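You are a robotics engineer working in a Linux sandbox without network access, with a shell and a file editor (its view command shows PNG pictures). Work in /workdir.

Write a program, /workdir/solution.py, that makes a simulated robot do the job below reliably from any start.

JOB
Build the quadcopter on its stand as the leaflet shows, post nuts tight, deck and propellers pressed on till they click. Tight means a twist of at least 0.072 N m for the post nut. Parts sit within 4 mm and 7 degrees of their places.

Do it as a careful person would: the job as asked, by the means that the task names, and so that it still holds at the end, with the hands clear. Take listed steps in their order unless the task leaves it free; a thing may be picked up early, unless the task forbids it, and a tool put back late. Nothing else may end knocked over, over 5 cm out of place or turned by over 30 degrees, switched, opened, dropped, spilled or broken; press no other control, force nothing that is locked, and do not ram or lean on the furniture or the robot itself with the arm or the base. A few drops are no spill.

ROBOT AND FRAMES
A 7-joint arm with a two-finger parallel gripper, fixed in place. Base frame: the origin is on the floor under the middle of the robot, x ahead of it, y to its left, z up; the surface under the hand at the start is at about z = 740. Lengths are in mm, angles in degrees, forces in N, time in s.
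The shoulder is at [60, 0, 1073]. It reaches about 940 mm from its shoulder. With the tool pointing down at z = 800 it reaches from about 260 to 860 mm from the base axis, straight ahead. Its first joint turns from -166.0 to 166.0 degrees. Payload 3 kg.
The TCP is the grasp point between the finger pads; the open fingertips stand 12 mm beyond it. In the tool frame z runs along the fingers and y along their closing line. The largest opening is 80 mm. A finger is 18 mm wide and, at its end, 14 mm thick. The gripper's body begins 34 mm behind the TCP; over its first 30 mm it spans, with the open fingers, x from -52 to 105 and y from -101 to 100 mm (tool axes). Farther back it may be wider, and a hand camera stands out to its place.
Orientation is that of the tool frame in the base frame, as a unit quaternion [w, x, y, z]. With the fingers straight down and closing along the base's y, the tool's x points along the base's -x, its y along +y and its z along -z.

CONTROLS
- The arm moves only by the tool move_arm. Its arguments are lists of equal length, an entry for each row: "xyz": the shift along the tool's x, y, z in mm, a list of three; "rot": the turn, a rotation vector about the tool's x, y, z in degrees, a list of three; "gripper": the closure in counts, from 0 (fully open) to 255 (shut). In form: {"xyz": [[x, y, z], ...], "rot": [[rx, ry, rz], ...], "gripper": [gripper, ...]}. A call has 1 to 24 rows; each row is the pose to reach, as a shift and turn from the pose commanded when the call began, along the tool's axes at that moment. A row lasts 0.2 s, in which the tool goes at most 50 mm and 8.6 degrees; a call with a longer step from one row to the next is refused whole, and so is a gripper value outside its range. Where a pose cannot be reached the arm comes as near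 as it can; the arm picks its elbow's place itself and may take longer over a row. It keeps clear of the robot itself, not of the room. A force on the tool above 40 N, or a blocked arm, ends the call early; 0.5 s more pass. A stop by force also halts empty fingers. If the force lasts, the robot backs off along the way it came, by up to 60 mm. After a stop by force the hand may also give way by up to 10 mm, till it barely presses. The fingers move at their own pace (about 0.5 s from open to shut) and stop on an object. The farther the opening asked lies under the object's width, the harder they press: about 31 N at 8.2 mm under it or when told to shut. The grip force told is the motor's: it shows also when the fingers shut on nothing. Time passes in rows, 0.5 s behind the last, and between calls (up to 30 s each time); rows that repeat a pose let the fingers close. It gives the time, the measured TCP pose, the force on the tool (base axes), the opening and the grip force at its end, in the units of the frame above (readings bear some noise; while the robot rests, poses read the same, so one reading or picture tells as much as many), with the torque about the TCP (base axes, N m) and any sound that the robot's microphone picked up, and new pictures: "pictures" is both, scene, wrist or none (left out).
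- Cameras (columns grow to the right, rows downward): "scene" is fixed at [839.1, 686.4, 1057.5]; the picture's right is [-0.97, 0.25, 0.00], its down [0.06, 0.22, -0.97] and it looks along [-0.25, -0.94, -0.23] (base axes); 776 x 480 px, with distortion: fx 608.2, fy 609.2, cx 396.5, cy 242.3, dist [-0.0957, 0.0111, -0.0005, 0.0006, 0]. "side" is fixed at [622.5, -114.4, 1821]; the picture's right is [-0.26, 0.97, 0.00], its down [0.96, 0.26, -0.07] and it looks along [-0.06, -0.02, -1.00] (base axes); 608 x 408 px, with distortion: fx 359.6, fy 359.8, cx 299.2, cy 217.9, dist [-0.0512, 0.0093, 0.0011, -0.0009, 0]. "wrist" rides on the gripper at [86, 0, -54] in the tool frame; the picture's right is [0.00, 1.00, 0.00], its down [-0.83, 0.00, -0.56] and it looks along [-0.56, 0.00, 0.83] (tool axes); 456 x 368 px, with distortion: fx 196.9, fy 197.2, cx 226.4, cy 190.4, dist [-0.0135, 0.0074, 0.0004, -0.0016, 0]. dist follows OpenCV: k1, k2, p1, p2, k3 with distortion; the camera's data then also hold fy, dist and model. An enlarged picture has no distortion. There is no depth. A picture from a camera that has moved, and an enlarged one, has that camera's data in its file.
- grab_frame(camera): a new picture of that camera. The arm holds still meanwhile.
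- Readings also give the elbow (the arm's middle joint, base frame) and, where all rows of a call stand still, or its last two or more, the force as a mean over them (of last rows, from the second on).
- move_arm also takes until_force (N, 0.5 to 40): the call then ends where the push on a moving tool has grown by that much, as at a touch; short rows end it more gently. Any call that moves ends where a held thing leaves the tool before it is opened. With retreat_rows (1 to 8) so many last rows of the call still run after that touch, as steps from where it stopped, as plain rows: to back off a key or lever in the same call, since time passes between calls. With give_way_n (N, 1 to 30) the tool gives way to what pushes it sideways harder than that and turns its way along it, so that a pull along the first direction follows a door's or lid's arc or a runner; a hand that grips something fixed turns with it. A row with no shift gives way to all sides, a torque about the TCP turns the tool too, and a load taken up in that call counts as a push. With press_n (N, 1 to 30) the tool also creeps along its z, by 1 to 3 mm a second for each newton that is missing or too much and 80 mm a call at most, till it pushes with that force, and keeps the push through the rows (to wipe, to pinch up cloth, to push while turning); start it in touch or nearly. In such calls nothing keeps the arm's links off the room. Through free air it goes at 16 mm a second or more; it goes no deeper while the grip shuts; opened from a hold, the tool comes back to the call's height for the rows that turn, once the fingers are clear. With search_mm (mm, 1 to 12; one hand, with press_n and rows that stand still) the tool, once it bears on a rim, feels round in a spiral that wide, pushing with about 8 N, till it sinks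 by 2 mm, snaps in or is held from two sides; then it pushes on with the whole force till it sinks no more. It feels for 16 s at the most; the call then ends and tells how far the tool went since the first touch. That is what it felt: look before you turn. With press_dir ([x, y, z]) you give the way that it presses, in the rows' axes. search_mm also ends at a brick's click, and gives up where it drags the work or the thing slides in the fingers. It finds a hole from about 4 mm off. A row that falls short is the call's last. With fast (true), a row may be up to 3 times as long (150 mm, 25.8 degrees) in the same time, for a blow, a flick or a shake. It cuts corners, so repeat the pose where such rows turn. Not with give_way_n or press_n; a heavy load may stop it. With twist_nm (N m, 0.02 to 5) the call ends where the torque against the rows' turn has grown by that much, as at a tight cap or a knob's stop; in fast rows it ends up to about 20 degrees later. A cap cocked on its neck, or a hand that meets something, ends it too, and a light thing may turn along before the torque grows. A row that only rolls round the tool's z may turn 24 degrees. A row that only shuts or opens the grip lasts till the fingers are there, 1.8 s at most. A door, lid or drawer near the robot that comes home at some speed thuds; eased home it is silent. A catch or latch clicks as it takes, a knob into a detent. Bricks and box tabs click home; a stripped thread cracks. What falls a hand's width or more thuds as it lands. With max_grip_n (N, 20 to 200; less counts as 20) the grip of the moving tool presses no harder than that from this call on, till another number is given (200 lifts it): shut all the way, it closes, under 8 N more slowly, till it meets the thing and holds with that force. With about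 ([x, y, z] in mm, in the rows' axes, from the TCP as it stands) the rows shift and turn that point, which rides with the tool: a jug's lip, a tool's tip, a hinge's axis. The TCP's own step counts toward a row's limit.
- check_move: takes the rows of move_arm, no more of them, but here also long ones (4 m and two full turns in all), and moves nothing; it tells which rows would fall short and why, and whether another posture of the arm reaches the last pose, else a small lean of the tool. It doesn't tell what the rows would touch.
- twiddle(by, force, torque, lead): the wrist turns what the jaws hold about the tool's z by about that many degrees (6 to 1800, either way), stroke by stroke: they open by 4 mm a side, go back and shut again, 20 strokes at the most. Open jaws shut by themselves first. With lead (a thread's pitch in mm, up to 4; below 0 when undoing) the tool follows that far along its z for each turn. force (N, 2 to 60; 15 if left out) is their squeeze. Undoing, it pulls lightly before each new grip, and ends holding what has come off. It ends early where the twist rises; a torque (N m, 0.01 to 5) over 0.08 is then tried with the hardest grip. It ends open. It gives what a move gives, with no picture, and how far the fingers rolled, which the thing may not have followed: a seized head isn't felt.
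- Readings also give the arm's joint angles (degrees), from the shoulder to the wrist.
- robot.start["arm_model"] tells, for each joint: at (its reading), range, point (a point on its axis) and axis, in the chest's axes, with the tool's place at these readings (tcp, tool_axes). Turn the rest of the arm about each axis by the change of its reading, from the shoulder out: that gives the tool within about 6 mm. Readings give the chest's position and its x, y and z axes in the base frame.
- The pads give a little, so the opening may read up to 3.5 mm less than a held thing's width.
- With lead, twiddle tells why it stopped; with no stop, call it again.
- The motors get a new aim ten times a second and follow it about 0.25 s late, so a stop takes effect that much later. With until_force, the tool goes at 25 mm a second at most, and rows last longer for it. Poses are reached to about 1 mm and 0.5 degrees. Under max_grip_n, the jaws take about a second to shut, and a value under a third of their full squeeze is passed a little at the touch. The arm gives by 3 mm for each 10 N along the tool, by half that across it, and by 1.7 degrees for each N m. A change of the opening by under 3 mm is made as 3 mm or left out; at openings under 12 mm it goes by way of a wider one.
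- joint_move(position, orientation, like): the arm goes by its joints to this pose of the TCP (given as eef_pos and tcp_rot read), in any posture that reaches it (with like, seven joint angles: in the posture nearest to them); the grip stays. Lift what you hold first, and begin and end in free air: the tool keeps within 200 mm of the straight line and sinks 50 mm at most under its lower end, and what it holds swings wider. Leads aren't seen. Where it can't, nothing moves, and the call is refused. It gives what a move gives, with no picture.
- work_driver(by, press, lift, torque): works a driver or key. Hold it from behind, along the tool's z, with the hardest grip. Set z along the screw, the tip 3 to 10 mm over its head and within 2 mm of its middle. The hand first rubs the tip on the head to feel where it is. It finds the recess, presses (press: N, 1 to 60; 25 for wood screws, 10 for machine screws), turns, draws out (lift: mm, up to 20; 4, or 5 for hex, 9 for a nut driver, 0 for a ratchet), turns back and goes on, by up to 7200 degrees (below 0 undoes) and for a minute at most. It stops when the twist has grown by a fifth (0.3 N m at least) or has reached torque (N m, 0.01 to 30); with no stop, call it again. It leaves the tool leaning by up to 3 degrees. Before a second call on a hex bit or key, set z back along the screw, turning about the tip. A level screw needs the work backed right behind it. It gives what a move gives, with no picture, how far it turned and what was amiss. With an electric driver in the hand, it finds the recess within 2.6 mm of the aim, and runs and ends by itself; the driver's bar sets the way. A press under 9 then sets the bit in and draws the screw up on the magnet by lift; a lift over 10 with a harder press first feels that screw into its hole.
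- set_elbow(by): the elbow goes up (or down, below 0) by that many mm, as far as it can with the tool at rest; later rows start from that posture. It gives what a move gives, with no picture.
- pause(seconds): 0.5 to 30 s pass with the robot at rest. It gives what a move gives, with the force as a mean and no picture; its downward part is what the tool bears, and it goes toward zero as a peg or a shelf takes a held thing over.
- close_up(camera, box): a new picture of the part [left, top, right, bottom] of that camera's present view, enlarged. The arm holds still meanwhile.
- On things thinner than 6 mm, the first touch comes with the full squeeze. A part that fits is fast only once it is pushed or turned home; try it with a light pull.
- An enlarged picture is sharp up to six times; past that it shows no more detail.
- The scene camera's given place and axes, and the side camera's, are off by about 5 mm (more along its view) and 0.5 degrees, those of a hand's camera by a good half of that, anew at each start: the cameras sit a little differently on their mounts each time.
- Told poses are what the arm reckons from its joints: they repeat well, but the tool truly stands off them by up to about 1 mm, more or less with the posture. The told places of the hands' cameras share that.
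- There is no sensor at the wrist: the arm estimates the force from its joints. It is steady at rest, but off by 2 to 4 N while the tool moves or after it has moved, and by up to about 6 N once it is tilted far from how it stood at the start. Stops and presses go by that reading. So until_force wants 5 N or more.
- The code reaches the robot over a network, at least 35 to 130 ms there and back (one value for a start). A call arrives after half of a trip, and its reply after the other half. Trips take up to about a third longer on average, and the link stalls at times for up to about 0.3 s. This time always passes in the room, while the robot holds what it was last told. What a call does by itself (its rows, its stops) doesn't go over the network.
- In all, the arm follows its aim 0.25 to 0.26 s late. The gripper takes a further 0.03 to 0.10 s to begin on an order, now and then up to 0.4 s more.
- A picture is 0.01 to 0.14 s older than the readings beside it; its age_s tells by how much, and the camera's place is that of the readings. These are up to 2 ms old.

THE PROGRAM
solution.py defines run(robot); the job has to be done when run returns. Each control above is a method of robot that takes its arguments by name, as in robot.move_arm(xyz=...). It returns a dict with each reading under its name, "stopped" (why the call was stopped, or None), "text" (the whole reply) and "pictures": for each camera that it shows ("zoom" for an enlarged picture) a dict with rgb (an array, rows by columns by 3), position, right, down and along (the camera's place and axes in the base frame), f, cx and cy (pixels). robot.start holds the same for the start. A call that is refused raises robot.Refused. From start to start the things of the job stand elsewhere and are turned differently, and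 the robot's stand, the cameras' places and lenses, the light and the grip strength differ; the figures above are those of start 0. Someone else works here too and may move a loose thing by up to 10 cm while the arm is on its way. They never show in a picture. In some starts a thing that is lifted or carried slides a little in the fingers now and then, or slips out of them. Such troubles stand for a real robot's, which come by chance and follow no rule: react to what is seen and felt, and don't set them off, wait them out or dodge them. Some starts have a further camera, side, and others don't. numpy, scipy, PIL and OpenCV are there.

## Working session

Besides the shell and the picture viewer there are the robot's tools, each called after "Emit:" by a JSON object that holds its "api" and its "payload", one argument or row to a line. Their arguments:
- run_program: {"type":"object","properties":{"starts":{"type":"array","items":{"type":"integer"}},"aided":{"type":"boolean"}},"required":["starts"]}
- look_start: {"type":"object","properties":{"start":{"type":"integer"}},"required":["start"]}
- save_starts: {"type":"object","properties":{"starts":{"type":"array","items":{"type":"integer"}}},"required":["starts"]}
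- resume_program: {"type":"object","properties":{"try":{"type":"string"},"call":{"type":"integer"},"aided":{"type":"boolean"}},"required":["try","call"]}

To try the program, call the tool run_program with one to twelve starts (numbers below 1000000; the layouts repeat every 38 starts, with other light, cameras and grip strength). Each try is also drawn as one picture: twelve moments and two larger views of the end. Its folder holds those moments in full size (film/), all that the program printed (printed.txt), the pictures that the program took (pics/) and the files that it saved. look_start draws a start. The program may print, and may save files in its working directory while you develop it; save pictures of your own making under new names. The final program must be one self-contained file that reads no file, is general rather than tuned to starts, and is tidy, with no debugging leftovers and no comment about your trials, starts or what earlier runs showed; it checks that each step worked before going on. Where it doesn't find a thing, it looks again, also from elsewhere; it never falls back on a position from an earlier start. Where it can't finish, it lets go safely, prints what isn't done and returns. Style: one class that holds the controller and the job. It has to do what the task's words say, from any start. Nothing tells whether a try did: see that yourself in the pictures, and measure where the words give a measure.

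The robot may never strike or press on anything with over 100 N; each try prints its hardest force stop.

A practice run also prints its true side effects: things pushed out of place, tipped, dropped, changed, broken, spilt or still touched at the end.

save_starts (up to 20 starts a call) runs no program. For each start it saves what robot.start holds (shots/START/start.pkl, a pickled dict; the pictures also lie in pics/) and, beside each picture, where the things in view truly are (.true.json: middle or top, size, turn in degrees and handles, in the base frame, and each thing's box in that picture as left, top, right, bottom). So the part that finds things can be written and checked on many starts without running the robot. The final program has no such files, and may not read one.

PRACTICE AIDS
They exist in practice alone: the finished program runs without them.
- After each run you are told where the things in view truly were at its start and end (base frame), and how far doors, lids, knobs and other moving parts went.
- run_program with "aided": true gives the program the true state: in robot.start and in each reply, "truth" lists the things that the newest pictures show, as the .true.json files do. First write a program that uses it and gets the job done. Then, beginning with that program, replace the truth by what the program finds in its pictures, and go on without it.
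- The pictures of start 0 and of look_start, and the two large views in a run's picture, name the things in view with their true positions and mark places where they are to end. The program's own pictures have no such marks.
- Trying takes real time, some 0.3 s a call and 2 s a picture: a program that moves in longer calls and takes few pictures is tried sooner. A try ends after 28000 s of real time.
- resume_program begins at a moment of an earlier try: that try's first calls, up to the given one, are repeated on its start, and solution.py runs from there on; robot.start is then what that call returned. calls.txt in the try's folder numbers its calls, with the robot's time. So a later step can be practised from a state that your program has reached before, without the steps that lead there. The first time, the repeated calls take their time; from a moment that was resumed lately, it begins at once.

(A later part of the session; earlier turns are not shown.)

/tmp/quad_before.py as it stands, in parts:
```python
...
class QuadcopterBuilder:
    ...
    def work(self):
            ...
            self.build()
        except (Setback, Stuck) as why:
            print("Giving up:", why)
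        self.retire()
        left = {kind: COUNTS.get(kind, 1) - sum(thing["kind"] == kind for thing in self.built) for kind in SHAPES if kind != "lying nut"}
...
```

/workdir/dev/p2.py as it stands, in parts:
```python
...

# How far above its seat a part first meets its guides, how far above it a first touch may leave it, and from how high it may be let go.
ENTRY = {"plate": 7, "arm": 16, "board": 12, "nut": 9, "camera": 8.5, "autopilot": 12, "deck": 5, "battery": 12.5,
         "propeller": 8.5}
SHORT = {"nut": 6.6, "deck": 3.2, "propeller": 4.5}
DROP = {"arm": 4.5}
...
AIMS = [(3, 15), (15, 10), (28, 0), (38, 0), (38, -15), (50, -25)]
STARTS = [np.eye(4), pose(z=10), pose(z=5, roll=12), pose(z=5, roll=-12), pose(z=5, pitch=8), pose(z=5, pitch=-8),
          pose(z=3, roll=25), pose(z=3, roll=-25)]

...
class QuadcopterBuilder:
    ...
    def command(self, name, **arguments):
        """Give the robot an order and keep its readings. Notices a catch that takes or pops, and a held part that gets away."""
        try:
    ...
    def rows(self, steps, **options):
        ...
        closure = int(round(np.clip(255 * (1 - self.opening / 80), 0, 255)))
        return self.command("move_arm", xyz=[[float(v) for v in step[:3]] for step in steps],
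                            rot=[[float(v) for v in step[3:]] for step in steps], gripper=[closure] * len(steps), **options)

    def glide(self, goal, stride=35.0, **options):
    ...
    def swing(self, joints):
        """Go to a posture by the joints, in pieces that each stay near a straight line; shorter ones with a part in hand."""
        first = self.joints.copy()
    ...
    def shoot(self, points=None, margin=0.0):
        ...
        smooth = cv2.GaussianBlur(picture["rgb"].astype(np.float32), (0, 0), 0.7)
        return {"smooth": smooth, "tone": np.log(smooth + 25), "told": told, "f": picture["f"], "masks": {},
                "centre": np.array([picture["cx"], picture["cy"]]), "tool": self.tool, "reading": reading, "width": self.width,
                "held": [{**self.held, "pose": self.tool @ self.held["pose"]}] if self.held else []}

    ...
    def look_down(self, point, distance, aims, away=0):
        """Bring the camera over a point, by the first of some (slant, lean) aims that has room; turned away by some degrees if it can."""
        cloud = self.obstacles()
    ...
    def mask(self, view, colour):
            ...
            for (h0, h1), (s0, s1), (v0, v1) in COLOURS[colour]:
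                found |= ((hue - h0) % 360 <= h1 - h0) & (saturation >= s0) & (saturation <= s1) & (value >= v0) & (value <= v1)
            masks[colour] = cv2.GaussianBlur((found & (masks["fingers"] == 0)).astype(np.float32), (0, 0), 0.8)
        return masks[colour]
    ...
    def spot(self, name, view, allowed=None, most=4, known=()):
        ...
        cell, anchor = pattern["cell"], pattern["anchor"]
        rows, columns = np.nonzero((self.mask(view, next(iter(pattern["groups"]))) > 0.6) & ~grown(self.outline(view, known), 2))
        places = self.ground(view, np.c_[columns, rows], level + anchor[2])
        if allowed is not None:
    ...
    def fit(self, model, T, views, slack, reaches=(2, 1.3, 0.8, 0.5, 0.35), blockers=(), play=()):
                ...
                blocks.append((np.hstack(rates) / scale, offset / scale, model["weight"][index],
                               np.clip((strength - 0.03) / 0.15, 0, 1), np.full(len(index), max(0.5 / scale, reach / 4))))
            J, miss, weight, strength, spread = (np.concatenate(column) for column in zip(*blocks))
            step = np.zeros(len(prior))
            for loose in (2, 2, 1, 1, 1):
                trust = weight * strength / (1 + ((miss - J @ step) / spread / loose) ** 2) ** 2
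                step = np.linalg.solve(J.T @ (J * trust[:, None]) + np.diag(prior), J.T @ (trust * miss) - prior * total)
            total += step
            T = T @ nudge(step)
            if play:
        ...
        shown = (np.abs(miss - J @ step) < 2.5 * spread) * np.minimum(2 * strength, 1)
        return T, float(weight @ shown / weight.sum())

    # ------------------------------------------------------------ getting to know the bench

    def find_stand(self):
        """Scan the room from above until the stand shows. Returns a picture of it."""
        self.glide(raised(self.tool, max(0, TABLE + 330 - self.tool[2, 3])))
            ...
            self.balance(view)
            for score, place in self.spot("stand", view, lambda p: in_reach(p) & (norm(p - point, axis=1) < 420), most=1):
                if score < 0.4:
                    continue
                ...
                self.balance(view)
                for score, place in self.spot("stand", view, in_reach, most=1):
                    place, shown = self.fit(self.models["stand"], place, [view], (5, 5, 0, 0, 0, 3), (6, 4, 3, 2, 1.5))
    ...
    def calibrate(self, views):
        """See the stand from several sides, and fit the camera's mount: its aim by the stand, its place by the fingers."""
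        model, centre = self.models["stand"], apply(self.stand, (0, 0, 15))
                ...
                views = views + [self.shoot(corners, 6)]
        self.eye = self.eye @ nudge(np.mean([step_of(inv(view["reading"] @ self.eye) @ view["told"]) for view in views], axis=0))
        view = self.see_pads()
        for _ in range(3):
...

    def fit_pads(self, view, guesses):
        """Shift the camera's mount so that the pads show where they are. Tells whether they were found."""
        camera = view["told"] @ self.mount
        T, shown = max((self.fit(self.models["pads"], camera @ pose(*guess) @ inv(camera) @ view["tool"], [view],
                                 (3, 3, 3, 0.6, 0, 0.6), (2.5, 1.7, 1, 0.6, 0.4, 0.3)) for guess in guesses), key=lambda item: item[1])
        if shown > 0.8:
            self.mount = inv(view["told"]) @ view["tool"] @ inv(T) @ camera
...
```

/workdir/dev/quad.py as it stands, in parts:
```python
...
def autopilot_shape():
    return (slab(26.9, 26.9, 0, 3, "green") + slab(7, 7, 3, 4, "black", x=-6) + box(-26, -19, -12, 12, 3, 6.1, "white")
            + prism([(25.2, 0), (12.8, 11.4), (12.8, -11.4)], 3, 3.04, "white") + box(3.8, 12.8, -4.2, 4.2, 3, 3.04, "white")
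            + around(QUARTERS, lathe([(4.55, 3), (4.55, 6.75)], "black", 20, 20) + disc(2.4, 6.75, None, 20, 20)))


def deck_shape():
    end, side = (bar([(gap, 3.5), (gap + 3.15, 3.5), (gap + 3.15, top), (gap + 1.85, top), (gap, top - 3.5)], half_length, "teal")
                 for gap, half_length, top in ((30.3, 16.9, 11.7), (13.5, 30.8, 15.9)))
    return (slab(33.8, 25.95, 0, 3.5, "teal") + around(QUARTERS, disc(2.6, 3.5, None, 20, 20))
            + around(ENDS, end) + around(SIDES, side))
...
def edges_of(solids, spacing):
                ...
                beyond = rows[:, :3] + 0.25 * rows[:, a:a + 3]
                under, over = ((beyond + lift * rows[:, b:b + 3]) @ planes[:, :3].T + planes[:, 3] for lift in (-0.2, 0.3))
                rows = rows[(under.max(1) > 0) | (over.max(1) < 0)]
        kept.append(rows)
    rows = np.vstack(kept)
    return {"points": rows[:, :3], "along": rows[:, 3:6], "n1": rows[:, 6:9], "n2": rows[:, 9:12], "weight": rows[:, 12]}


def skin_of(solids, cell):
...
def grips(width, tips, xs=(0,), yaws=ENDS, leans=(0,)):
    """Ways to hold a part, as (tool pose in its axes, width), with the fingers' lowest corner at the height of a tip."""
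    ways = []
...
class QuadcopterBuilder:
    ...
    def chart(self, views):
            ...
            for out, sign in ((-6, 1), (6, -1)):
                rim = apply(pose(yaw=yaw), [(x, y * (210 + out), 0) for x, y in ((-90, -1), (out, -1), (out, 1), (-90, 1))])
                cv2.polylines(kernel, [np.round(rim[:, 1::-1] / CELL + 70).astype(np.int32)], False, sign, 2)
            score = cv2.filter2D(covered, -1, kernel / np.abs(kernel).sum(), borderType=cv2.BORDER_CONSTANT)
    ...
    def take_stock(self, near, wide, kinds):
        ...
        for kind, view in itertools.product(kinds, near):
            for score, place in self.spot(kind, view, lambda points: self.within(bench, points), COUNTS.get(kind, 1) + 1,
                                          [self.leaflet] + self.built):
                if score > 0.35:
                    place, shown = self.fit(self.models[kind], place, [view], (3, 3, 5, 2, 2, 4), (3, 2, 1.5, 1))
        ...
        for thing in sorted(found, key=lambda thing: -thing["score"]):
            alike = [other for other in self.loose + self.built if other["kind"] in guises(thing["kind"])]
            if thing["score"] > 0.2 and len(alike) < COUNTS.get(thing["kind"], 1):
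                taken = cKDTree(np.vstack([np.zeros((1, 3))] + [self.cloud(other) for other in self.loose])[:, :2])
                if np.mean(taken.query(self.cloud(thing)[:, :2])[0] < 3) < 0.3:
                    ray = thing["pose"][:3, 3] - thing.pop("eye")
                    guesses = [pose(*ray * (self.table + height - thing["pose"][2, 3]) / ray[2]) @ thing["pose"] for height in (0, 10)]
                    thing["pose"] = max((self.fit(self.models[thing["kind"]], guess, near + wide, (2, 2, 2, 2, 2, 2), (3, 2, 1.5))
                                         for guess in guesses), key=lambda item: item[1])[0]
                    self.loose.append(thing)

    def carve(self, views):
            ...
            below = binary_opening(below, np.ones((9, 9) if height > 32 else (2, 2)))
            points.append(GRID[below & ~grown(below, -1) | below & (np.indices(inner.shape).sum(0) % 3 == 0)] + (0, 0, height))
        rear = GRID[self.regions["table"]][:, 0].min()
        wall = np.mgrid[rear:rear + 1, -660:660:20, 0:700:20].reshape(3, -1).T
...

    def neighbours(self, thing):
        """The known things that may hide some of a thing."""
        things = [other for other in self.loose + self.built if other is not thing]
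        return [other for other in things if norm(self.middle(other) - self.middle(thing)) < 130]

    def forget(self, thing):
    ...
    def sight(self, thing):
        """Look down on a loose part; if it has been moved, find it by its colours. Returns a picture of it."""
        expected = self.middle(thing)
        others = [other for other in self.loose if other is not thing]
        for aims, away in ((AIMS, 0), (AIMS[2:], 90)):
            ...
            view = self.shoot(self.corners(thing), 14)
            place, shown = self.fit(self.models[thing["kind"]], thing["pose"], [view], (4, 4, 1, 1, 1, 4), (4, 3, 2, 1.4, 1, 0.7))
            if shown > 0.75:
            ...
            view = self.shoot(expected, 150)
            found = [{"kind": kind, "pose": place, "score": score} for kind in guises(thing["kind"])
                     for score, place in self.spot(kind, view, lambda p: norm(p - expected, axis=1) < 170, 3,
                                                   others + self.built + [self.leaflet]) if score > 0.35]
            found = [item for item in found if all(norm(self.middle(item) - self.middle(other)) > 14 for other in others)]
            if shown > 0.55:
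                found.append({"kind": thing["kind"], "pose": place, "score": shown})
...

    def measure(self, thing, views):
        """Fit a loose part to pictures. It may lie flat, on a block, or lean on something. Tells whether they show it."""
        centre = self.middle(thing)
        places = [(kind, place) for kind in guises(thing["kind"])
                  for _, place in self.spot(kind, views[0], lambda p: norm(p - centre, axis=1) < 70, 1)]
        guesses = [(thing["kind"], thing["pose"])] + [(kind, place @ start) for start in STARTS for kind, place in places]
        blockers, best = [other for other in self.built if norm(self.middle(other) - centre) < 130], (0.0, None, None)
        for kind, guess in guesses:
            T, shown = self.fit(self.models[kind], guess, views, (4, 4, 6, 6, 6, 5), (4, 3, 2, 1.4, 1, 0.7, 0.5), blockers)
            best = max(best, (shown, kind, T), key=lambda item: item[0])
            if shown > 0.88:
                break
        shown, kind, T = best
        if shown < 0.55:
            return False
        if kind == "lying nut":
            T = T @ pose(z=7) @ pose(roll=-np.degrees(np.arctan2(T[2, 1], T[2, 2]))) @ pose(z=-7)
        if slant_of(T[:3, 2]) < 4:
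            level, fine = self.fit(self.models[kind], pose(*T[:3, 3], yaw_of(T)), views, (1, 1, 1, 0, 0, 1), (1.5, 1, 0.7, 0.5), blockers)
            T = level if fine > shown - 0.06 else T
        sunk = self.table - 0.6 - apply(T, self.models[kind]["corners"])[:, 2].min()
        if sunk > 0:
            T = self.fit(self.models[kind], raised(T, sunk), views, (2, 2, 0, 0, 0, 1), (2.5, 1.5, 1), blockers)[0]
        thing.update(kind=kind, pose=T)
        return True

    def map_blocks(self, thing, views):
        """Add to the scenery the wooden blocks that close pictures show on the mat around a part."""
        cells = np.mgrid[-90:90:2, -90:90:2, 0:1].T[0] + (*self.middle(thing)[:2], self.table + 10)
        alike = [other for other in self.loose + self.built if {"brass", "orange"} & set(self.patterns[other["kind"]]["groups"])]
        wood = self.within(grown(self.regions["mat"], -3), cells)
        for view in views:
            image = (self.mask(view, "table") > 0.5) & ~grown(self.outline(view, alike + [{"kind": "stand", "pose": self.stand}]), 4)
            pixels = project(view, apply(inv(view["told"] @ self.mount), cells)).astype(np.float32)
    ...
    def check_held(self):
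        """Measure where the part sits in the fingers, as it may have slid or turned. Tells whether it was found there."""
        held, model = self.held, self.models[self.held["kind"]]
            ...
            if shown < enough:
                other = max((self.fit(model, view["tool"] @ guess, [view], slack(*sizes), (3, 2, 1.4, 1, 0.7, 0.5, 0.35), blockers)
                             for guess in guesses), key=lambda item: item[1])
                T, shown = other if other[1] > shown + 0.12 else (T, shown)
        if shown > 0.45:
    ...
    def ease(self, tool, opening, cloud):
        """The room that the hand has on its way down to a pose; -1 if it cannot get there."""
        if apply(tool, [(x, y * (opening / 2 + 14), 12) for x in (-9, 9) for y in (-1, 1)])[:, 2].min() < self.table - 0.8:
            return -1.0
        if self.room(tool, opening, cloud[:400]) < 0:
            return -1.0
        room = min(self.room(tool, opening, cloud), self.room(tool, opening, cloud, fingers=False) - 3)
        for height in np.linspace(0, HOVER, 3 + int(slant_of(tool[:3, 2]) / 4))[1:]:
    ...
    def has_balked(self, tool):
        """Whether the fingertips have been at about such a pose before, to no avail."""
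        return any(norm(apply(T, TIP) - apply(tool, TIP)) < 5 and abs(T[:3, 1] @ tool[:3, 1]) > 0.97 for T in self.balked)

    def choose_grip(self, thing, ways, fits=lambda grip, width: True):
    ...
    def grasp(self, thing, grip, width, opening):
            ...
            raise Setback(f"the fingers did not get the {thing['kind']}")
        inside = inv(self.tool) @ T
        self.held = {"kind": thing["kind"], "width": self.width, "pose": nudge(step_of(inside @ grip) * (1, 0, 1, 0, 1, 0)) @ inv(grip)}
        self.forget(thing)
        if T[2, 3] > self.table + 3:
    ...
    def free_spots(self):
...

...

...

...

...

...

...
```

```bash
cd /workdir && cat > /tmp/tidy.py <<'E'
from ed import *
# ---- p1
sub('p1.py','''            + prism([(25.2, 0), (12.8, 11.4), (12.8, -11.4)], 3, 3.04, "white") + box(3.8, 12.8, -4.2, 4.2, 3, 3.04, "white")
''','''            + prism([(25.2, 0), (12.8, 11.4), (12.8, -11.4)], 3, 3.04, "white")
            + box(3.8, 12.8, -4.2, 4.2, 3, 3.04, "white")
''')
sub('p1.py','''    end, side = (bar([(gap, 3.5), (gap + 3.15, 3.5), (gap + 3.15, top), (gap + 1.85, top), (gap, top - 3.5)], half_length, "teal")
''','''    end, side = (bar([(gap, 3.5), (gap + 3.15, 3.5), (gap + 3.15, top), (gap + 1.85, top), (gap, top - 3.5)],
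                     half_length, "teal")
''')
sub('p1.py','''                under, over = ((beyond + lift * rows[:, b:b + 3]) @ planes[:, :3].T + planes[:, 3] for lift in (-0.2, 0.3))
''','''                under, over = ((beyond + lift * rows[:, b:b + 3]) @ planes[:, :3].T + planes[:, 3]
                               for lift in (-0.2, 0.3))
''')
sub('p1.py','''    return {"points": rows[:, :3], "along": rows[:, 3:6], "n1": rows[:, 6:9], "n2": rows[:, 9:12], "weight": rows[:, 12]}
''','''    return {"points": rows[:, :3], "along": rows[:, 3:6], "n1": rows[:, 6:9], "n2": rows[:, 9:12],
            "weight": rows[:, 12]}
''')
sub('p1.py','''"""Ways to hold a part, as (tool pose in its axes, width), with the fingers' lowest corner at the height of a tip."""''',
 '''"""Ways to hold a part, as (tool pose in its axes, width). tips are heights of the fingers' lowest corner."""''')
# ---- p2
sub('p2.py','''

# How far above its seat a part first meets its guides, how far above it a first touch may leave it, and from how high it may be let go.
ENTRY''','''
# How far above its seat a part first meets its guides.
ENTRY''')
sub('p2.py','''SHORT = {''','''# How far above its seat a first touch may leave a part, and from how high it may be let go.
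SHORT = {''')
sub('p2.py','''"""Give the robot an order and keep its readings. Notices a catch that takes or pops, and a held part that gets away."""''',
 '''"""Give an order and keep the readings. Notices a catch that takes or pops, and a part that gets away."""''')
sub('p2.py','''        return self.command("move_arm", xyz=[[float(v) for v in step[:3]] for step in steps],
                            rot=[[float(v) for v in step[3:]] for step in steps], gripper=[closure] * len(steps), **options)
''','''        steps = np.array(steps, float)
        return self.command("move_arm", xyz=steps[:, :3].tolist(), rot=steps[:, 3:].tolist(),
                            gripper=[closure] * len(steps), **options)
''')
sub('p2.py','''"""Go to a posture by the joints, in pieces that each stay near a straight line; shorter ones with a part in hand."""''',
 '''"""Go to a posture by the joints, in pieces that stay near a straight line; short ones with a part in hand."""''')
method('p2.py','travel','''
    def is_clear(self, stops, cloud):
        """Whether the hand and what it holds keep well off some points on the way through some postures."""
        way = (joints for a, b in zip(stops, stops[1:])
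               for joints in np.linspace(a, b, int(np.abs(b - a).max() / 6) + 3)[1:])
        return all(self.room(self.forward(joints)[0], self.width, cloud, carried=True) > 22 for joints in way)

    def travel(self, goal):
        """Go to a pose in free air by the lowest way that is clear; failing that, with the arm drawn up between."""
        cloud = self.obstacles()
        for detour, level in itertools.product((False, True), LEVELS):
            start, end = (raised(T, max(0, self.table + level - T[2, 3])) for T in (self.tool, goal))
            first, last = self.posture(start, self.joints, 0.3), self.posture(end, None, 0.3)
            if first is None:
                start, first = self.tool, self.joints
            if last is None:
                continue
            drawn_up = [np.array([joints[0], 0, 0, 110, 0, 70, joints[6]]) for joints in (first, last) if detour]
            if self.is_clear([first, *drawn_up, last], cloud):
                with contextlib.suppress(Refusal):
                    if start[2, 3] > self.tool[2, 3] + 1:
                        self.glide(start)
                    for joints in [*drawn_up, last]:
                        self.swing(joints)
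                    if end[2, 3] > goal[2, 3] + 1:
                        self.glide(goal)
                    return
        raise Setback("no clear way to a pose")
''')
sub('p2.py','''                "centre": np.array([picture["cx"], picture["cy"]]), "tool": self.tool, "reading": reading, "width": self.width,
                "held": [{''','''                "centre": np.array([picture["cx"], picture["cy"]]), "tool": self.tool, "reading": reading,
                "width": self.width, "held": [{''')
sub('p2.py','''"""Bring the camera over a point, by the first of some (slant, lean) aims that has room; turned away by some degrees if it can."""''',
 '''"""Bring the camera over a point by the first (slant, lean) aim that has room, turning by about an angle."""''')
sub('p2.py','''                found |= ((hue - h0) % 360 <= h1 - h0) & (saturation >= s0) & (saturation <= s1) & (value >= v0) & (value <= v1)
''','''                found |= (((hue - h0) % 360 <= h1 - h0) & (saturation >= s0) & (saturation <= s1)
                          & (value >= v0) & (value <= v1))
''')
sub('p2.py','''        rows, columns = np.nonzero((self.mask(view, next(iter(pattern["groups"]))) > 0.6) & ~grown(self.outline(view, known), 2))
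''','''        main_colour = self.mask(view, next(iter(pattern["groups"]))) > 0.6
        rows, columns = np.nonzero(main_colour & ~grown(self.outline(view, known), 2))
''')
sub('p2.py','''                               np.clip((strength - 0.03) / 0.15, 0, 1), np.full(len(index), max(0.5 / scale, reach / 4))))
''','''                               np.clip((strength - 0.03) / 0.15, 0, 1),
                               np.full(len(index), max(0.5 / scale, reach / 4))))
''')
sub('p2.py','''                step = np.linalg.solve(J.T @ (J * trust[:, None]) + np.diag(prior), J.T @ (trust * miss) - prior * total)
''','''                step = np.linalg.solve(J.T @ (J * trust[:, None]) + np.diag(prior),
                                       J.T @ (trust * miss) - prior * total)
''')
sub('p2.py','''        return T, float(weight @ shown / weight.sum())
''','''        return T, float(weight @ shown / weight.sum())

    def best_fit(self, model, guesses, *how):
        """The fit that the pictures show best, out of those from several first guesses."""
        return max((self.fit(model, guess, *how) for guess in guesses), key=lambda item: item[1])
''')
sub('p2.py','''            for score, place in self.spot("stand", view, lambda p: in_reach(p) & (norm(p - point, axis=1) < 420), most=1):
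''','''            for score, place in self.spot("stand", view, lambda p: in_reach(p) & (norm(p - point, axis=1) < 420), 1):
''')
sub('p2.py','self.spot("stand", view, in_reach, most=1)','self.spot("stand", view, in_reach, 1)')
sub('p2.py','''"""See the stand from several sides, and fit the camera's mount: its aim by the stand, its place by the fingers."""''',
 '''"""See the stand from several sides, and fit the camera's mount: its aim by that, its place by the fingers."""''')
sub('p2.py','''        self.eye = self.eye @ nudge(np.mean([step_of(inv(view["reading"] @ self.eye) @ view["told"]) for view in views], axis=0))
''','''        misses = [step_of(inv(view["reading"] @ self.eye) @ view["told"]) for view in views]
        self.eye = self.eye @ nudge(np.mean(misses, axis=0))
''')
sub('p2.py','''        T, shown = max((self.fit(self.models["pads"], camera @ pose(*guess) @ inv(camera) @ view["tool"], [view],
                                 (3, 3, 3, 0.6, 0, 0.6), (2.5, 1.7, 1, 0.6, 0.4, 0.3)) for guess in guesses), key=lambda item: item[1])
''','''        guesses = [camera @ pose(*shift) @ inv(camera) @ view["tool"] for shift in shifts]
        T, shown = self.best_fit(self.models["pads"], guesses, [view], (3, 3, 3, 0.6, 0, 0.6),
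                                 (2.5, 1.7, 1, 0.6, 0.4, 0.3))
''')
sub('p2.py','def fit_pads(self, view, guesses):','def fit_pads(self, view, shifts):')
# ---- p3
sub('p3.py','''                rim = apply(pose(yaw=yaw), [(x, y * (210 + out), 0) for x, y in ((-90, -1), (out, -1), (out, 1), (-90, 1))])
''','''                half = 210 + out
                rim = apply(pose(yaw=yaw), [(-90, -half, 0), (out, -half, 0), (out, half, 0), (-90, half, 0)])
''')
sub('p3.py','''            for score, place in self.spot(kind, view, lambda points: self.within(bench, points), COUNTS.get(kind, 1) + 1,
                                          [self.leaflet] + self.built):
''','''            for score, place in self.spot(kind, view, lambda points: self.within(bench, points),
                                          COUNTS.get(kind, 1) + 1, [self.leaflet] + self.built):
''')
sub('p3.py','''                    ray = thing["pose"][:3, 3] - thing.pop("eye")
                    guesses = [pose(*ray * (self.table + height - thing["pose"][2, 3]) / ray[2]) @ thing["pose"] for height in (0, 10)]
                    thing["pose"] = max((self.fit(self.models[thing["kind"]], guess, near + wide, (2, 2, 2, 2, 2, 2), (3, 2, 1.5))
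                                         for guess in guesses), key=lambda item: item[1])[0]
''','''                    T, model = thing["pose"], self.models[thing["kind"]]
                    ray = T[:3, 3] - thing.pop("eye")
                    guesses = [pose(*ray * (self.table + height - T[2, 3]) / ray[2]) @ T for height in (0, 10)]
                    thing["pose"] = self.best_fit(model, guesses, near + wide, (2, 2, 2, 2, 2, 2), (3, 2, 1.5))[0]
''')
sub('p3.py','''            points.append(GRID[below & ~grown(below, -1) | below & (np.indices(inner.shape).sum(0) % 3 == 0)] + (0, 0, height))
''','''            kept = ~grown(below, -1) | (np.indices(inner.shape).sum(0) % 3 == 0)
            points.append(GRID[below & kept] + (0, 0, height))
''')
# ---- p4
sub('p4.py','''        expected = self.middle(thing)
        others''','''        expected, model = self.middle(thing), self.models[thing["kind"]]
        others''')
sub('p4.py','self.fit(self.models[thing["kind"]], thing["pose"], [view], (4, 4, 1, 1, 1, 4)','self.fit(model, thing["pose"], [view], (4, 4, 1, 1, 1, 4)')
sub('p4.py','''            found = [{"kind": kind, "pose": place, "score": score} for kind in guises(thing["kind"])
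                     for score, place in self.spot(kind, view, lambda p: norm(p - expected, axis=1) < 170, 3,
                                                   others + self.built + [self.leaflet]) if score > 0.35]
            found = [item for item in found if all(norm(self.middle(item) - self.middle(other)) > 14 for other in others)]
''','''            found = [{"kind": kind, "pose": T, "score": score} for kind in guises(thing["kind"])
                     for score, T in self.spot(kind, view, lambda p: norm(p - expected, axis=1) < 170, 3,
                                               others + self.built + [self.leaflet]) if score > 0.35]
            found = [item for item in found if all(self.apart(item, other) > 14 for other in others)]
''')
sub('p4.py','''    def neighbours(self, thing):
        """The known things that may hide some of a thing."""
        things = [other for other in self.loose + self.built if other is not thing]
        return [other for other in things if norm(self.middle(other) - self.middle(thing)) < 130]
''','''    def apart(self, thing, other):
        return norm(self.middle(thing) - self.middle(other))

    def neighbours(self, thing):
        """The known things that may hide some of a thing."""
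        return [other for other in self.loose + self.built if other is not thing and self.apart(thing, other) < 130]
''')
method('p4.py','measure','''
    def measure(self, thing, views):
        """Fit a loose part to pictures: it may lie flat, on a block, or aslant. Tells whether they show it."""
        centre = self.middle(thing)
        places = [(kind, place) for kind in guises(thing["kind"])
                  for _, place in self.spot(kind, views[0], lambda p: norm(p - centre, axis=1) < 70, 1)]
        guesses = [(thing["kind"], thing["pose"])] + [(kind, T @ lie) for lie in LIES for kind, T in places]
        blockers, best = [other for other in self.built if self.apart(thing, other) < 130], (0.0, None, None)
        for kind, guess in guesses:
            T, shown = self.fit(self.models[kind], guess, views, (4, 4, 6, 6, 6, 5), (4, 3, 2, 1.4, 1, 0.7, 0.5),
                                blockers)
            best = max(best, (shown, kind, T), key=lambda item: item[0])
            if shown > 0.88:
                break
        shown, kind, T = best
        if shown < 0.55:
            return False
        model = self.models[kind]
        if kind == "lying nut":
            T = T @ pose(z=7) @ pose(roll=-np.degrees(np.arctan2(T[2, 1], T[2, 2]))) @ pose(z=-7)
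        if slant_of(T[:3, 2]) < 4:
            level = pose(*T[:3, 3], yaw_of(T))
            level, fine = self.fit(model, level, views, (1, 1, 1, 0, 0, 1), (1.5, 1, 0.7, 0.5), blockers)
            T = level if fine > shown - 0.06 else T
        sunk = self.table - 0.6 - apply(T, model["corners"])[:, 2].min()
        if sunk > 0:
            T = self.fit(model, raised(T, sunk), views, (2, 2, 0, 0, 0, 1), (2.5, 1.5, 1), blockers)[0]
        thing.update(kind=kind, pose=T)
        return True
''')
sub('p2.py','''STARTS = [np.eye(4), pose(z=10), pose(z=5, roll=12), pose(z=5, roll=-12), pose(z=5, pitch=8), pose(z=5, pitch=-8),
          pose(z=3''','''LIES = [np.eye(4), pose(z=10), pose(z=5, roll=12), pose(z=5, roll=-12), pose(z=5, pitch=8), pose(z=5, pitch=-8),
        pose(z=3''')
sub('p4.py','''        alike = [other for other in self.loose + self.built if {"brass", "orange"} & set(self.patterns[other["kind"]]["groups"])]
''','''        alike = [other for other in self.loose + self.built
                 if {"brass", "orange"} & set(self.patterns[other["kind"]]["groups"])]
        alike.append({"kind": "stand", "pose": self.stand})
''')
sub('p4.py','self.outline(view, alike + [{"kind": "stand", "pose": self.stand}]), 4)','self.outline(view, alike), 4)')
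sub('p4.py','''"""Measure where the part sits in the fingers, as it may have slid or turned. Tells whether it was found there."""''',
 '''"""Measure where the part sits in the fingers, as it may slide or turn. Tells whether it was found there."""''')
sub('p4.py','''                other = max((self.fit(model, view["tool"] @ guess, [view], slack(*sizes), (3, 2, 1.4, 1, 0.7, 0.5, 0.35), blockers)
                             for guess in guesses), key=lambda item: item[1])
''','''                other = self.best_fit(model, [view["tool"] @ guess for guess in guesses], [view], slack(*sizes),
                                      (3, 2, 1.4, 1, 0.7, 0.5, 0.35), blockers)
''')
sub('p4.py','''        if apply(tool, [(x, y * (opening / 2 + 14), 12) for x in (-9, 9) for y in (-1, 1)])[:, 2].min() < self.table - 0.8:
            return -1.0
        if self.room(tool, opening, cloud[:400]) < 0:
            return -1.0
''','''        tips = apply(tool, [(x, y * (opening / 2 + 14), 12) for x in (-9, 9) for y in (-1, 1)])
        if tips[:, 2].min() < self.table - 0.8 or self.room(tool, opening, cloud[:400]) < 0:
            return -1.0
''')
sub('p4.py','''        return any(norm(apply(T, TIP) - apply(tool, TIP)) < 5 and abs(T[:3, 1] @ tool[:3, 1]) > 0.97 for T in self.balked)
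''','''        tip = apply(tool, TIP)
        return any(norm(apply(T, TIP) - tip) < 5 and abs(T[:3, 1] @ tool[:3, 1]) > 0.97 for T in self.balked)
''')
sub('p4.py','''        inside = inv(self.tool) @ T
        self.held = {"kind": thing["kind"], "width": self.width, "pose": nudge(step_of(inside @ grip) * (1, 0, 1, 0, 1, 0)) @ inv(grip)}
''','''        # The jaws centre and square the part; only the error along their faces remains.
        error = step_of(inv(self.tool) @ T @ grip) * (1, 0, 1, 0, 1, 0)
        self.held = {"kind": thing["kind"], "width": self.width, "pose": nudge(error) @ inv(grip)}
''')
sub('p4.py','''        score = np.minimum(room, 90) - np.maximum(np.abs(reach - 530) - 170, 0) / 2 - 0.04 * norm(spots - self.tool[:3, 3], axis=1)
''','''        way = norm(spots - self.tool[:3, 3], axis=1)
        score = np.minimum(room, 90) - np.maximum(np.abs(reach - 530) - 170, 0) / 2 - 0.04 * way
''')
sub('p4.py','''"""A free place for the held part, and the first of some leans that serves; if it can be, a place where it can then be taken as wanted."""''',
 '''"""A free place for the held part, best one where it can be taken as wanted, and the first lean that serves."""''')
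sub('p4.py','''            if (tree.query(cloud[:, :2], distance_upper_bound=gap)[0].min() > gap and self.within(self.regions["mat"], cloud).all()
''','''            if (tree.query(cloud[:, :2], distance_upper_bound=gap)[0].min() > gap
                    and self.within(self.regions["mat"], cloud).all()
''')
method('p4.py','any_drag','''
    def slides(self, thing, cloud):
        """Shifts along the mat that take a part away from some points; the best ones first."""
        centre, own = self.middle(thing), self.cloud(thing)
        beside = cKDTree(cloud[cloud[:, 2] > self.table + 2])
        low = own[own[:, 2] < self.table + 9]
        gap = lambda way: beside.query((low if len(low) else own) + way)[0].min()
        lengths = (22,) if thing["kind"] == "lying nut" else (22, 40, 60, 90)
        ways = [apply(pose(yaw=heading), (length, 0, 0)) for length in lengths for heading in range(0, 360, 15)]
        ways = [way for way in ways if min(gap(way * k) for k in np.linspace(0.15, 1, 12)) > min(gap(0), 4) - 0.5
                and self.within(grown(self.regions["table"], -8), centre + way)]
        ways.sort(key=lambda way: norm(way) / 3 - min(gap(way), 30))
        freeing = (way for way in ways if self.any_grip({**thing, "pose": pose(*way) @ thing["pose"]}))
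        return list(itertools.islice(freeing, 6)) or ways[:12]

    def any_drag(self, thing):
        """A way to slide a part out of a place that is too tight to grip it, as (tool pose, shift); or None."""
        centre, own = self.middle(thing), self.cloud(thing)
        cloud = self.nearby(centre, thing)
        turns = (90, 270, 0, 180, 45, 135, 225, 315)
        for room, lean, way, turn in itertools.product((3, 0.7), (0, 15, 30), self.slides(thing, cloud), turns):
            tool = pose(*centre, np.degrees(np.arctan2(way[1], way[0])) + turn, lean) @ DOWN @ pose(z=-12)
            while self.room(tool, 0, own) < 1.5:
                tool = raised(tool, 0.5)
            path = (pose(*way * k) @ raised(tool, -2) for k in np.linspace(0, 1, 5))
            if not self.has_balked(tool) and all(self.ease(T, 0, cloud) > room for T in path):
                return tool, way
        return None
''')
sub('p4.py','''        self.rows([step * k for k in np.r_[np.zeros(5), np.linspace(0.1, 1, 14), 1, 1]], press_n=7, press_dir=(-tool[2, :3]).tolist())
''','''        shares = np.r_[np.zeros(5), np.linspace(0.1, 1, 14), 1, 1]
        self.rows([step * share for share in shares], press_n=7, press_dir=(-tool[2, :3]).tolist())
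''')
sub('p4.py','''            if (thing["kind"] in COUNTS or thing["kind"] != coming["kind"]) and norm(self.middle(thing) - self.middle(coming)) < 220:
                if hemmed_in(thing):
                    self.locate(thing)
                    if hemmed_in(thing):
                        self.shift(thing, free)
''','''            stays = thing["kind"] in COUNTS or thing["kind"] != coming["kind"]
            if stays and self.apart(thing, coming) < 220 and hemmed_in(thing):
                self.locate(thing)
                if hemmed_in(thing):
                    self.shift(thing, free)
''')
sub('p4.py','''            return self.choose_grip(thing, GRIPS[family(kind)], fits)

''','''            return self.choose_grip(thing, GRIPS[family(kind)], fits)

        def effort(thing):
            return thing["kind"] != kind, 0 if plan(thing) else 1 if self.any_grip(thing) else 2

''')
sub('p4.py','''min(things, key=lambda thing: (thing["kind"] != kind, 0 if plan(thing) else 1 if self.any_grip(thing) else 2))''','min(things, key=effort)')
sub('p4.py','''(1, 1, 0.4, 0.1, 0.1, 1), (2, 1.4, 1, 0.7, 0.5, 0.35), blockers)''','''(1, 1, 0.4, 0.1, 0.1, 1),
                            (2, 1.4, 1, 0.7, 0.5, 0.35), blockers)''')
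sub('p4.py','''            if self.clearance(kind, raised(goal(), 1.0), self.held["width"] - 2) is None or kind == "nut" and not self.runs_true():
''','''            blocked = self.clearance(kind, raised(goal(), 1.0), self.held["width"] - 2) is None
            if blocked or kind == "nut" and not self.runs_true():
''')
sub('p4.py','''"""Lower the held part into its seat. If it stays on the rim, line it up again, and then feel round for the way in."""''',
 '''"""Lower the held part into its seat. If it stays on the rim, line it up again and feel for the way in."""''')
sub('p4.py','''        starts = [np.eye(4), pose(z=4)] + [pose(yaw=yaw) for yaw in (-5, 5, -11, 11, -18, 18) if round_part]
        fits = [self.fit(model, seat @ start, views, (2, 2, 2, 2, 2, 2), (2.5, 1.7, 1.1, 0.7, 0.5), self.built) for start in starts]
''','''        guesses = [np.eye(4), pose(z=4)] + [pose(yaw=yaw) for yaw in (-5, 5, -11, 11, -18, 18) if round_part]
        fits = [self.fit(model, seat @ guess, views, (2, 2, 2, 2, 2, 2), (2.5, 1.7, 1.1, 0.7, 0.5), self.built)
                for guess in guesses]
''')
# ---- p5
sub('p5.py','''"""Turn the nut between the fingers. Returns how far they rolled, and whether the twist asked for was reached."""''',
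 '''"""Turn the nut between the fingers. Returns how far they rolled, and whether the twist was reached."""''')
sub('p5.py','''"""Run the held nut down its post until it is tight, and let it go. One that binds on the way is taken off again."""''',
 '''"""Run the held nut down its post until it is tight, and let it go. One that binds is taken off again."""''')
sub('p5.py','''"""Press the held part on until it clicks: the deck in the grip, and else with the fingertips once it is let go."""''',
 '''"""Press the held part on until it clicks: the deck in the grip, else with the fingertips after letting go."""''')
sub('p5.py','''            self.install("nut", [(plate, pose(yaw=post) @ pose(20, 20, 10.9, yaw)) for yaw in range(0, 360, 45)], self.tighten)
''','''            seats = [(plate, pose(yaw=post) @ pose(20, 20, 10.9, yaw)) for yaw in range(0, 360, 45)]
            self.install("nut", seats, self.tighten)
''')
sub('p5.py','''            self.install(colour + " propeller", [(arms[corner], pose(54.9, 0, 23.3, yaw)) for yaw in ENDS], self.press_home)
''','''            seats = [(arms[corner], pose(54.9, 0, 23.3, yaw)) for yaw in ENDS]
            self.install(colour + " propeller", seats, self.press_home)
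''')
method('p5.py','retire','''
    def retire(self):
        """End with empty, open fingers high over the bench. A part that finds no free place is set down below."""
        for _ in range(3):
            try:
                self.recover()
                self.glide(raised(self.tool, max(0.0, self.table + 220 - self.tool[2, 3])))
                return
            except Setback as why:
                self.report(why)
        if self.held:
            with contextlib.suppress(Setback):
                self.descend(raised(self.tool, self.table + 12 - self.tool[2, 3]))
                self.let_go()
''')
sub('p5.py','''        left = {kind: COUNTS.get(kind, 1) - sum(thing["kind"] == kind for thing in self.built) for kind in SHAPES if kind != "lying nut"}
        left = [f"{count} x {kind}" for kind, count in left.items() if count]
''','''        left = {kind: COUNTS.get(kind, 1) - sum(thing["kind"] == kind for thing in self.built) for kind in SHAPES}
        left = [f"{count} x {kind}" for kind, count in left.items() if count and kind != "lying nut"]
''')
E
dev/py /tmp/tidy.py && dev/mk.sh && awk 'length>120{print FILENAME":"FNR": "$0}' dev/quad.py; grep -n "STARTS" dev/*.py; wc -l dev/quad.py
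```

```text
dev/quad.py:670:                 "width": self.width, "held": [{**self.held, "pose": self.tool @ self.held["pose"]}] if self.held else []}
1682 dev/quad.py
```

```bash
cd /workdir && dev/py - <<'E'
from ed import *
sub('p2.py','''        return {"smooth": smooth, "tone": np.log(smooth + 25), "told": told, "f": picture["f"], "masks": {},''','''        held = [{**self.held, "pose": self.tool @ self.held["pose"]}] if self.held else []
        return {"smooth": smooth, "tone": np.log(smooth + 25), "told": told, "f": picture["f"], "masks": {},''')
sub('p2.py','''"held": [{**self.held, "pose": self.tool @ self.held["pose"]}] if self.held else []}''','''"held": held}''')
E
dev/mk.sh; cat > /tmp/h.py <<'E'
from plan import *
H=[]
sw=Sim.swing
def swing(s,j):
    if s.held:
        zs=[apply(s.forward(q)[0]@s.held['pose'],s.models[s.held['kind']]['corners'])[:,2].min()-s.table for q in np.linspace(s.joints,j,6)]
        H.append(int(max(zs)))
    sw(s,j)
Sim.swing=swing
for n in sys.argv[1:]:
    H.clear(); o=dry(restore(n,'ready')); print(n,'FAIL' in o, sorted(H)[::-1][:14],len(H),flush=True)
E
time dev/par.sh /tmp/h.py 020_start{20,48,38,39,40,41,42,43,44,45,46,47}
```

```text
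020_start20 False [153, 123, 112, 108, 101, 100, 100, 100, 98, 95, 90, 85, 85, 85] 28
020_start38 False [127, 112, 111, 108, 101, 100, 100, 98, 95, 94, 94, 92, 90, 89] 29
020_start40 False [155, 136, 125, 112, 108, 104, 100, 100, 100, 97, 97, 94, 92, 85] 28
020_start42 False [127, 123, 112, 108, 101, 100, 100, 100, 98, 90, 90, 85, 85, 85] 29
020_start44 False [135, 133, 112, 108, 101, 100, 100, 94, 90, 87, 85, 85, 85, 85] 30
020_start46 False [126, 123, 112, 108, 101, 100, 100, 100, 96, 90, 85, 85, 85, 85] 29
020_start48 False [340, 340, 340, 145, 112, 108, 100, 100, 100, 100, 87, 85, 85, 85] 33
020_start39 False [148, 123, 108, 104, 101, 100, 100, 100, 100, 93, 89, 85, 85, 85] 30
020_start41 False [130, 112, 108, 101, 100, 100, 100, 94, 94, 88, 88, 85, 85, 85] 31
020_start43 True [131, 123, 112, 108, 101, 100, 99, 97, 89, 85, 85, 85, 84, 81] 28
020_start45 True [94, 85, 85, 85, 81, 77, 77, 77, 77, 76, 74, 53, 48, 45] 17
020_start47 False [146, 134, 127, 112, 108, 100, 100, 100, 100, 91, 87, 85, 85, 85] 30
real	2m5.754s
user	3m40.789s
sys	0m0.126s
```

```bash
cd /workdir && cat > /tmp/t3.py <<'E'
from plan import *
np.set_printoptions(precision=0,suppress=True,linewidth=200)
def trav(s,goal):
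    j0,t0=s.joints.copy(),s.tool.copy(); cnt=[]; sw=Sim.swing
    Sim.swing=lambda s,j:(cnt.append(j),sw(s,j))
    try: QuadcopterBuilder.travel(s,goal)
    finally: Sim.swing=sw
    if len(cnt)>1 and s.held:
        cloud=s.obstacles()
        print('from',j0,t0[:3,3],'goal',goal[:3,3],slant_of(goal[:3,2]).round(),'held',s.held['kind'])
        for level in LEVELS:
            start, end = (raised(T, max(0, s.table + level - T[2, 3])) for T in (t0, goal))
            first, last = s.posture(start, j0, 0.3), s.posture(end, None, 0.3)
            print(level,first,last)
            if first is None: first=j0
            if last is not None: print('   ',np.array([s.room(s.forward(j)[0], s.width, cloud, carried=True) for j in np.linspace(first,last,12)]))
Sim.real_travel=trav
for n in sys.argv[1:]: print(n,dry(restore(n,'ready')))
E
dev/par.sh /tmp/t3.py 020_start{48,43,45}
```

```text
from [ 47.  50.   0.  88. 112.   5.  65.] [612. 490. 803.] goal [ 56. 662. 805.] 42.0 held deck
0 [ 47.  50.   0.  88. 112.   5.  65.] [ 91.  38.   0. 109. -94.  25. -54.]
    [ 30. -11. -13. -20. -19.  -2.  18.  28.   4.  13.  24.  30.]
75 [ 47.  49.   0.  89. 110.   4.  68.] [ 91.  37.   0. 109. -92.  25. -56.]
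    [ 30. -16. -19. -24. -12.   2.  22.  30.   7.  14.  30.  30.]
90 [ 47.  47.   0.  91. 106.   4.  71.] [ 91.  35.   0. 110. -90.  25. -58.]
    [ 30. -23. -23. -16.  -5.  11.  30.  30.  12.  16.  30.  30.]
110 [ 47.  44.   0.  93. 101.   4.  76.] [ 91.  33.   0. 112. -88.  25. -61.]
    [ 30. -21. -15.  -7.   3.  23.  30.  30.  23.  29.  30.  30.]
140 [47. 41.  0. 96. 93.  4. 85.] [ 91.  29.   0. 113. -83.  25. -66.]
    [30. -8. -2.  4. 21. 30. 30. 30. 30. 30. 30. 30.]
170 [47. 37.  0. 99. 84.  4. 94.] [ 91.  25.   0. 115. -79.  26. -71.]
    [30.  8. 15. 22. 30. 30. 30. 30. 30. 30. 30. 30.]
250 None [ 92.  16.   0. 117. -66.  28. -84.]
    [ 30. -18. -20.  -7.  12.  30.  30.  30.  30.  30.  30.  30.]
330 None [ 93.   9.   0. 116. -55.  33. -97.]
    [ 30. -20. -19.  -1.  30.  30.  30.  30.  30.  30.  30.  30.]
020_start48 DRAGlyi22 DRAGlyi22 pla/15 v pla| red| red| bla v bla| bla v bla| pow| lyi v lyi/45 v nut| lyi v lyi/45 v nut| lyi/5 v lyi/45 v nut| lyi v lyi/45 v nut| cam| aut| dec/42 v dec P0| bat| ora/30 v whi P0| whi/15 P0| ora P0| ora P0|
020_start45 DRAGlyi22 pla v pla| red| red/15 v red| bla| bla| pow| lyi/15 v lyi/45 v nut| lyi v lyi/45 v nut| lyi v lyi/45 v nut| FAIL no nut is to be seen
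020_start43 pla| red| red v red| bla v bla| bla v bla| pow| lyi/15 v lyi/45 v nut| lyi/15 v lyi/45 v nut| lyi/30 v lyi/45 v nut| lyi v lyi/45 v nut| cam| aut| decn P0| bat| whi/30 P0| whi P0| ora P0| FAIL no orange propeller is to be seen
```

```bash
cd /workdir && dev/py - <<'E'
from ed import *
sub('p5.py','''        except (Setback, Stuck) as why:
            print("Giving up:", why)
''','''        except Exception as why:  # Whatever ends the job early, the hand still has to get clear.
            print("Giving up:", why)
''')
E
dev/mk.sh; cp solution.py dev/stub.py; cp dev/quad.py solution.py; python3 - <<'E'
import ast,builtins,re
src=open('/workdir/solution.py').read(); t=ast.parse(src)
names={n.id for n in ast.walk(t) if isinstance(n,ast.Name) and isinstance(n.ctx,ast.Load)}
attrs={n.attr for n in ast.walk(t) if isinstance(n,ast.Attribute)}
defs={n.name for n in ast.walk(t) if isinstance(n,(ast.FunctionDef,ast.ClassDef))}
stores={n.id for n in ast.walk(t) if isinstance(n,ast.Name) and isinstance(n.ctx,ast.Store)}|{a.arg for n in ast.walk(t) if isinstance(n,ast.arguments) for a in n.args+[x for x in (n.vararg,n.kwarg) if x]}
imps={(a.asname or a.name) for n in ast.walk(t) if isinstance(n,(ast.Import,ast.ImportFrom)) for a in n.names}
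print('unused defs',defs-names-attrs); print('unused names',stores-names); print('undefined',names-stores-defs-imps-set(dir(builtins))); print('unused imports',imps-names)
selfattr={n.attr for n in ast.walk(t) if isinstance(n,ast.Attribute) and isinstance(n.value,ast.Name) and n.value.id=='self' and isinstance(n.ctx,ast.Load)}
selfset={n.attr for n in ast.walk(t) if isinstance(n,ast.Attribute) and isinstance(n.ctx,ast.Store)}
print('unknown self',selfattr-selfset-defs,'unread',selfset-selfattr)
print([l for l in src.splitlines() if re.search(r'open\(|pickle|imwrite|truth|TODO|debug|trial|start ?\d',l)])
E
cat > /tmp/t4.py <<'E'
from off import *
import importlib.util
sp=importlib.util.spec_from_file_location('old','/tmp/quad_before.py'); old=importlib.util.module_from_spec(sp); sp.loader.exec_module(old)
o=old.QuadcopterBuilder(Fake(0))
run='020_start41'
b=restore(run,'ready'); st=pickle.load(open(f'/workdir/runs/{run}/state_ready.pkl','rb')); o.__dict__.update(st)
calls=[int(l.split()[0]) for l in open(f'/workdir/runs/{run}/calls.txt') if 'close_up' in l]
print(calls[:26])
for x in (b,o):
    vs=pics_before(b,run,calls[21],22); near=vs[2:14:2]; wide=vs[3:14:2]
    x.loose=[]; x.chart(near+wide); x.take_stock(near,wide,[k for k in SHAPES if k!='nut']); x.carve(near+wide)
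    t=[t for t in x.loose if t['kind']=='plate'][0]; v=pics_before(b,run,calls[21],2)
    print(len(x.loose),len(x.scenery),round(sum(t['pose'][:3,3].sum() for t in x.loose),3),x.measure(t,v),t['pose'][:3,3]); x.map_blocks(t,v); print(len(x.scenery))
E
dev/py /tmp/t4.py
```

```text
unused defs {'run', '__init__'}
unused names {'_'}
undefined set()
unused imports set()
unknown self set() unread set()
[]
[4, 7, 10, 13, 16, 17, 20, 21, 24, 25, 29, 30, 33, 34, 37, 38, 42, 45, 48, 51, 54, 57, 60, 63, 75, 78]
18 16260 28565.129 False [753.55137696 544.70881849 747.90327937]
16260
18 16260 28565.129 False [753.55137696 544.70881849 747.90327937]
16260
```

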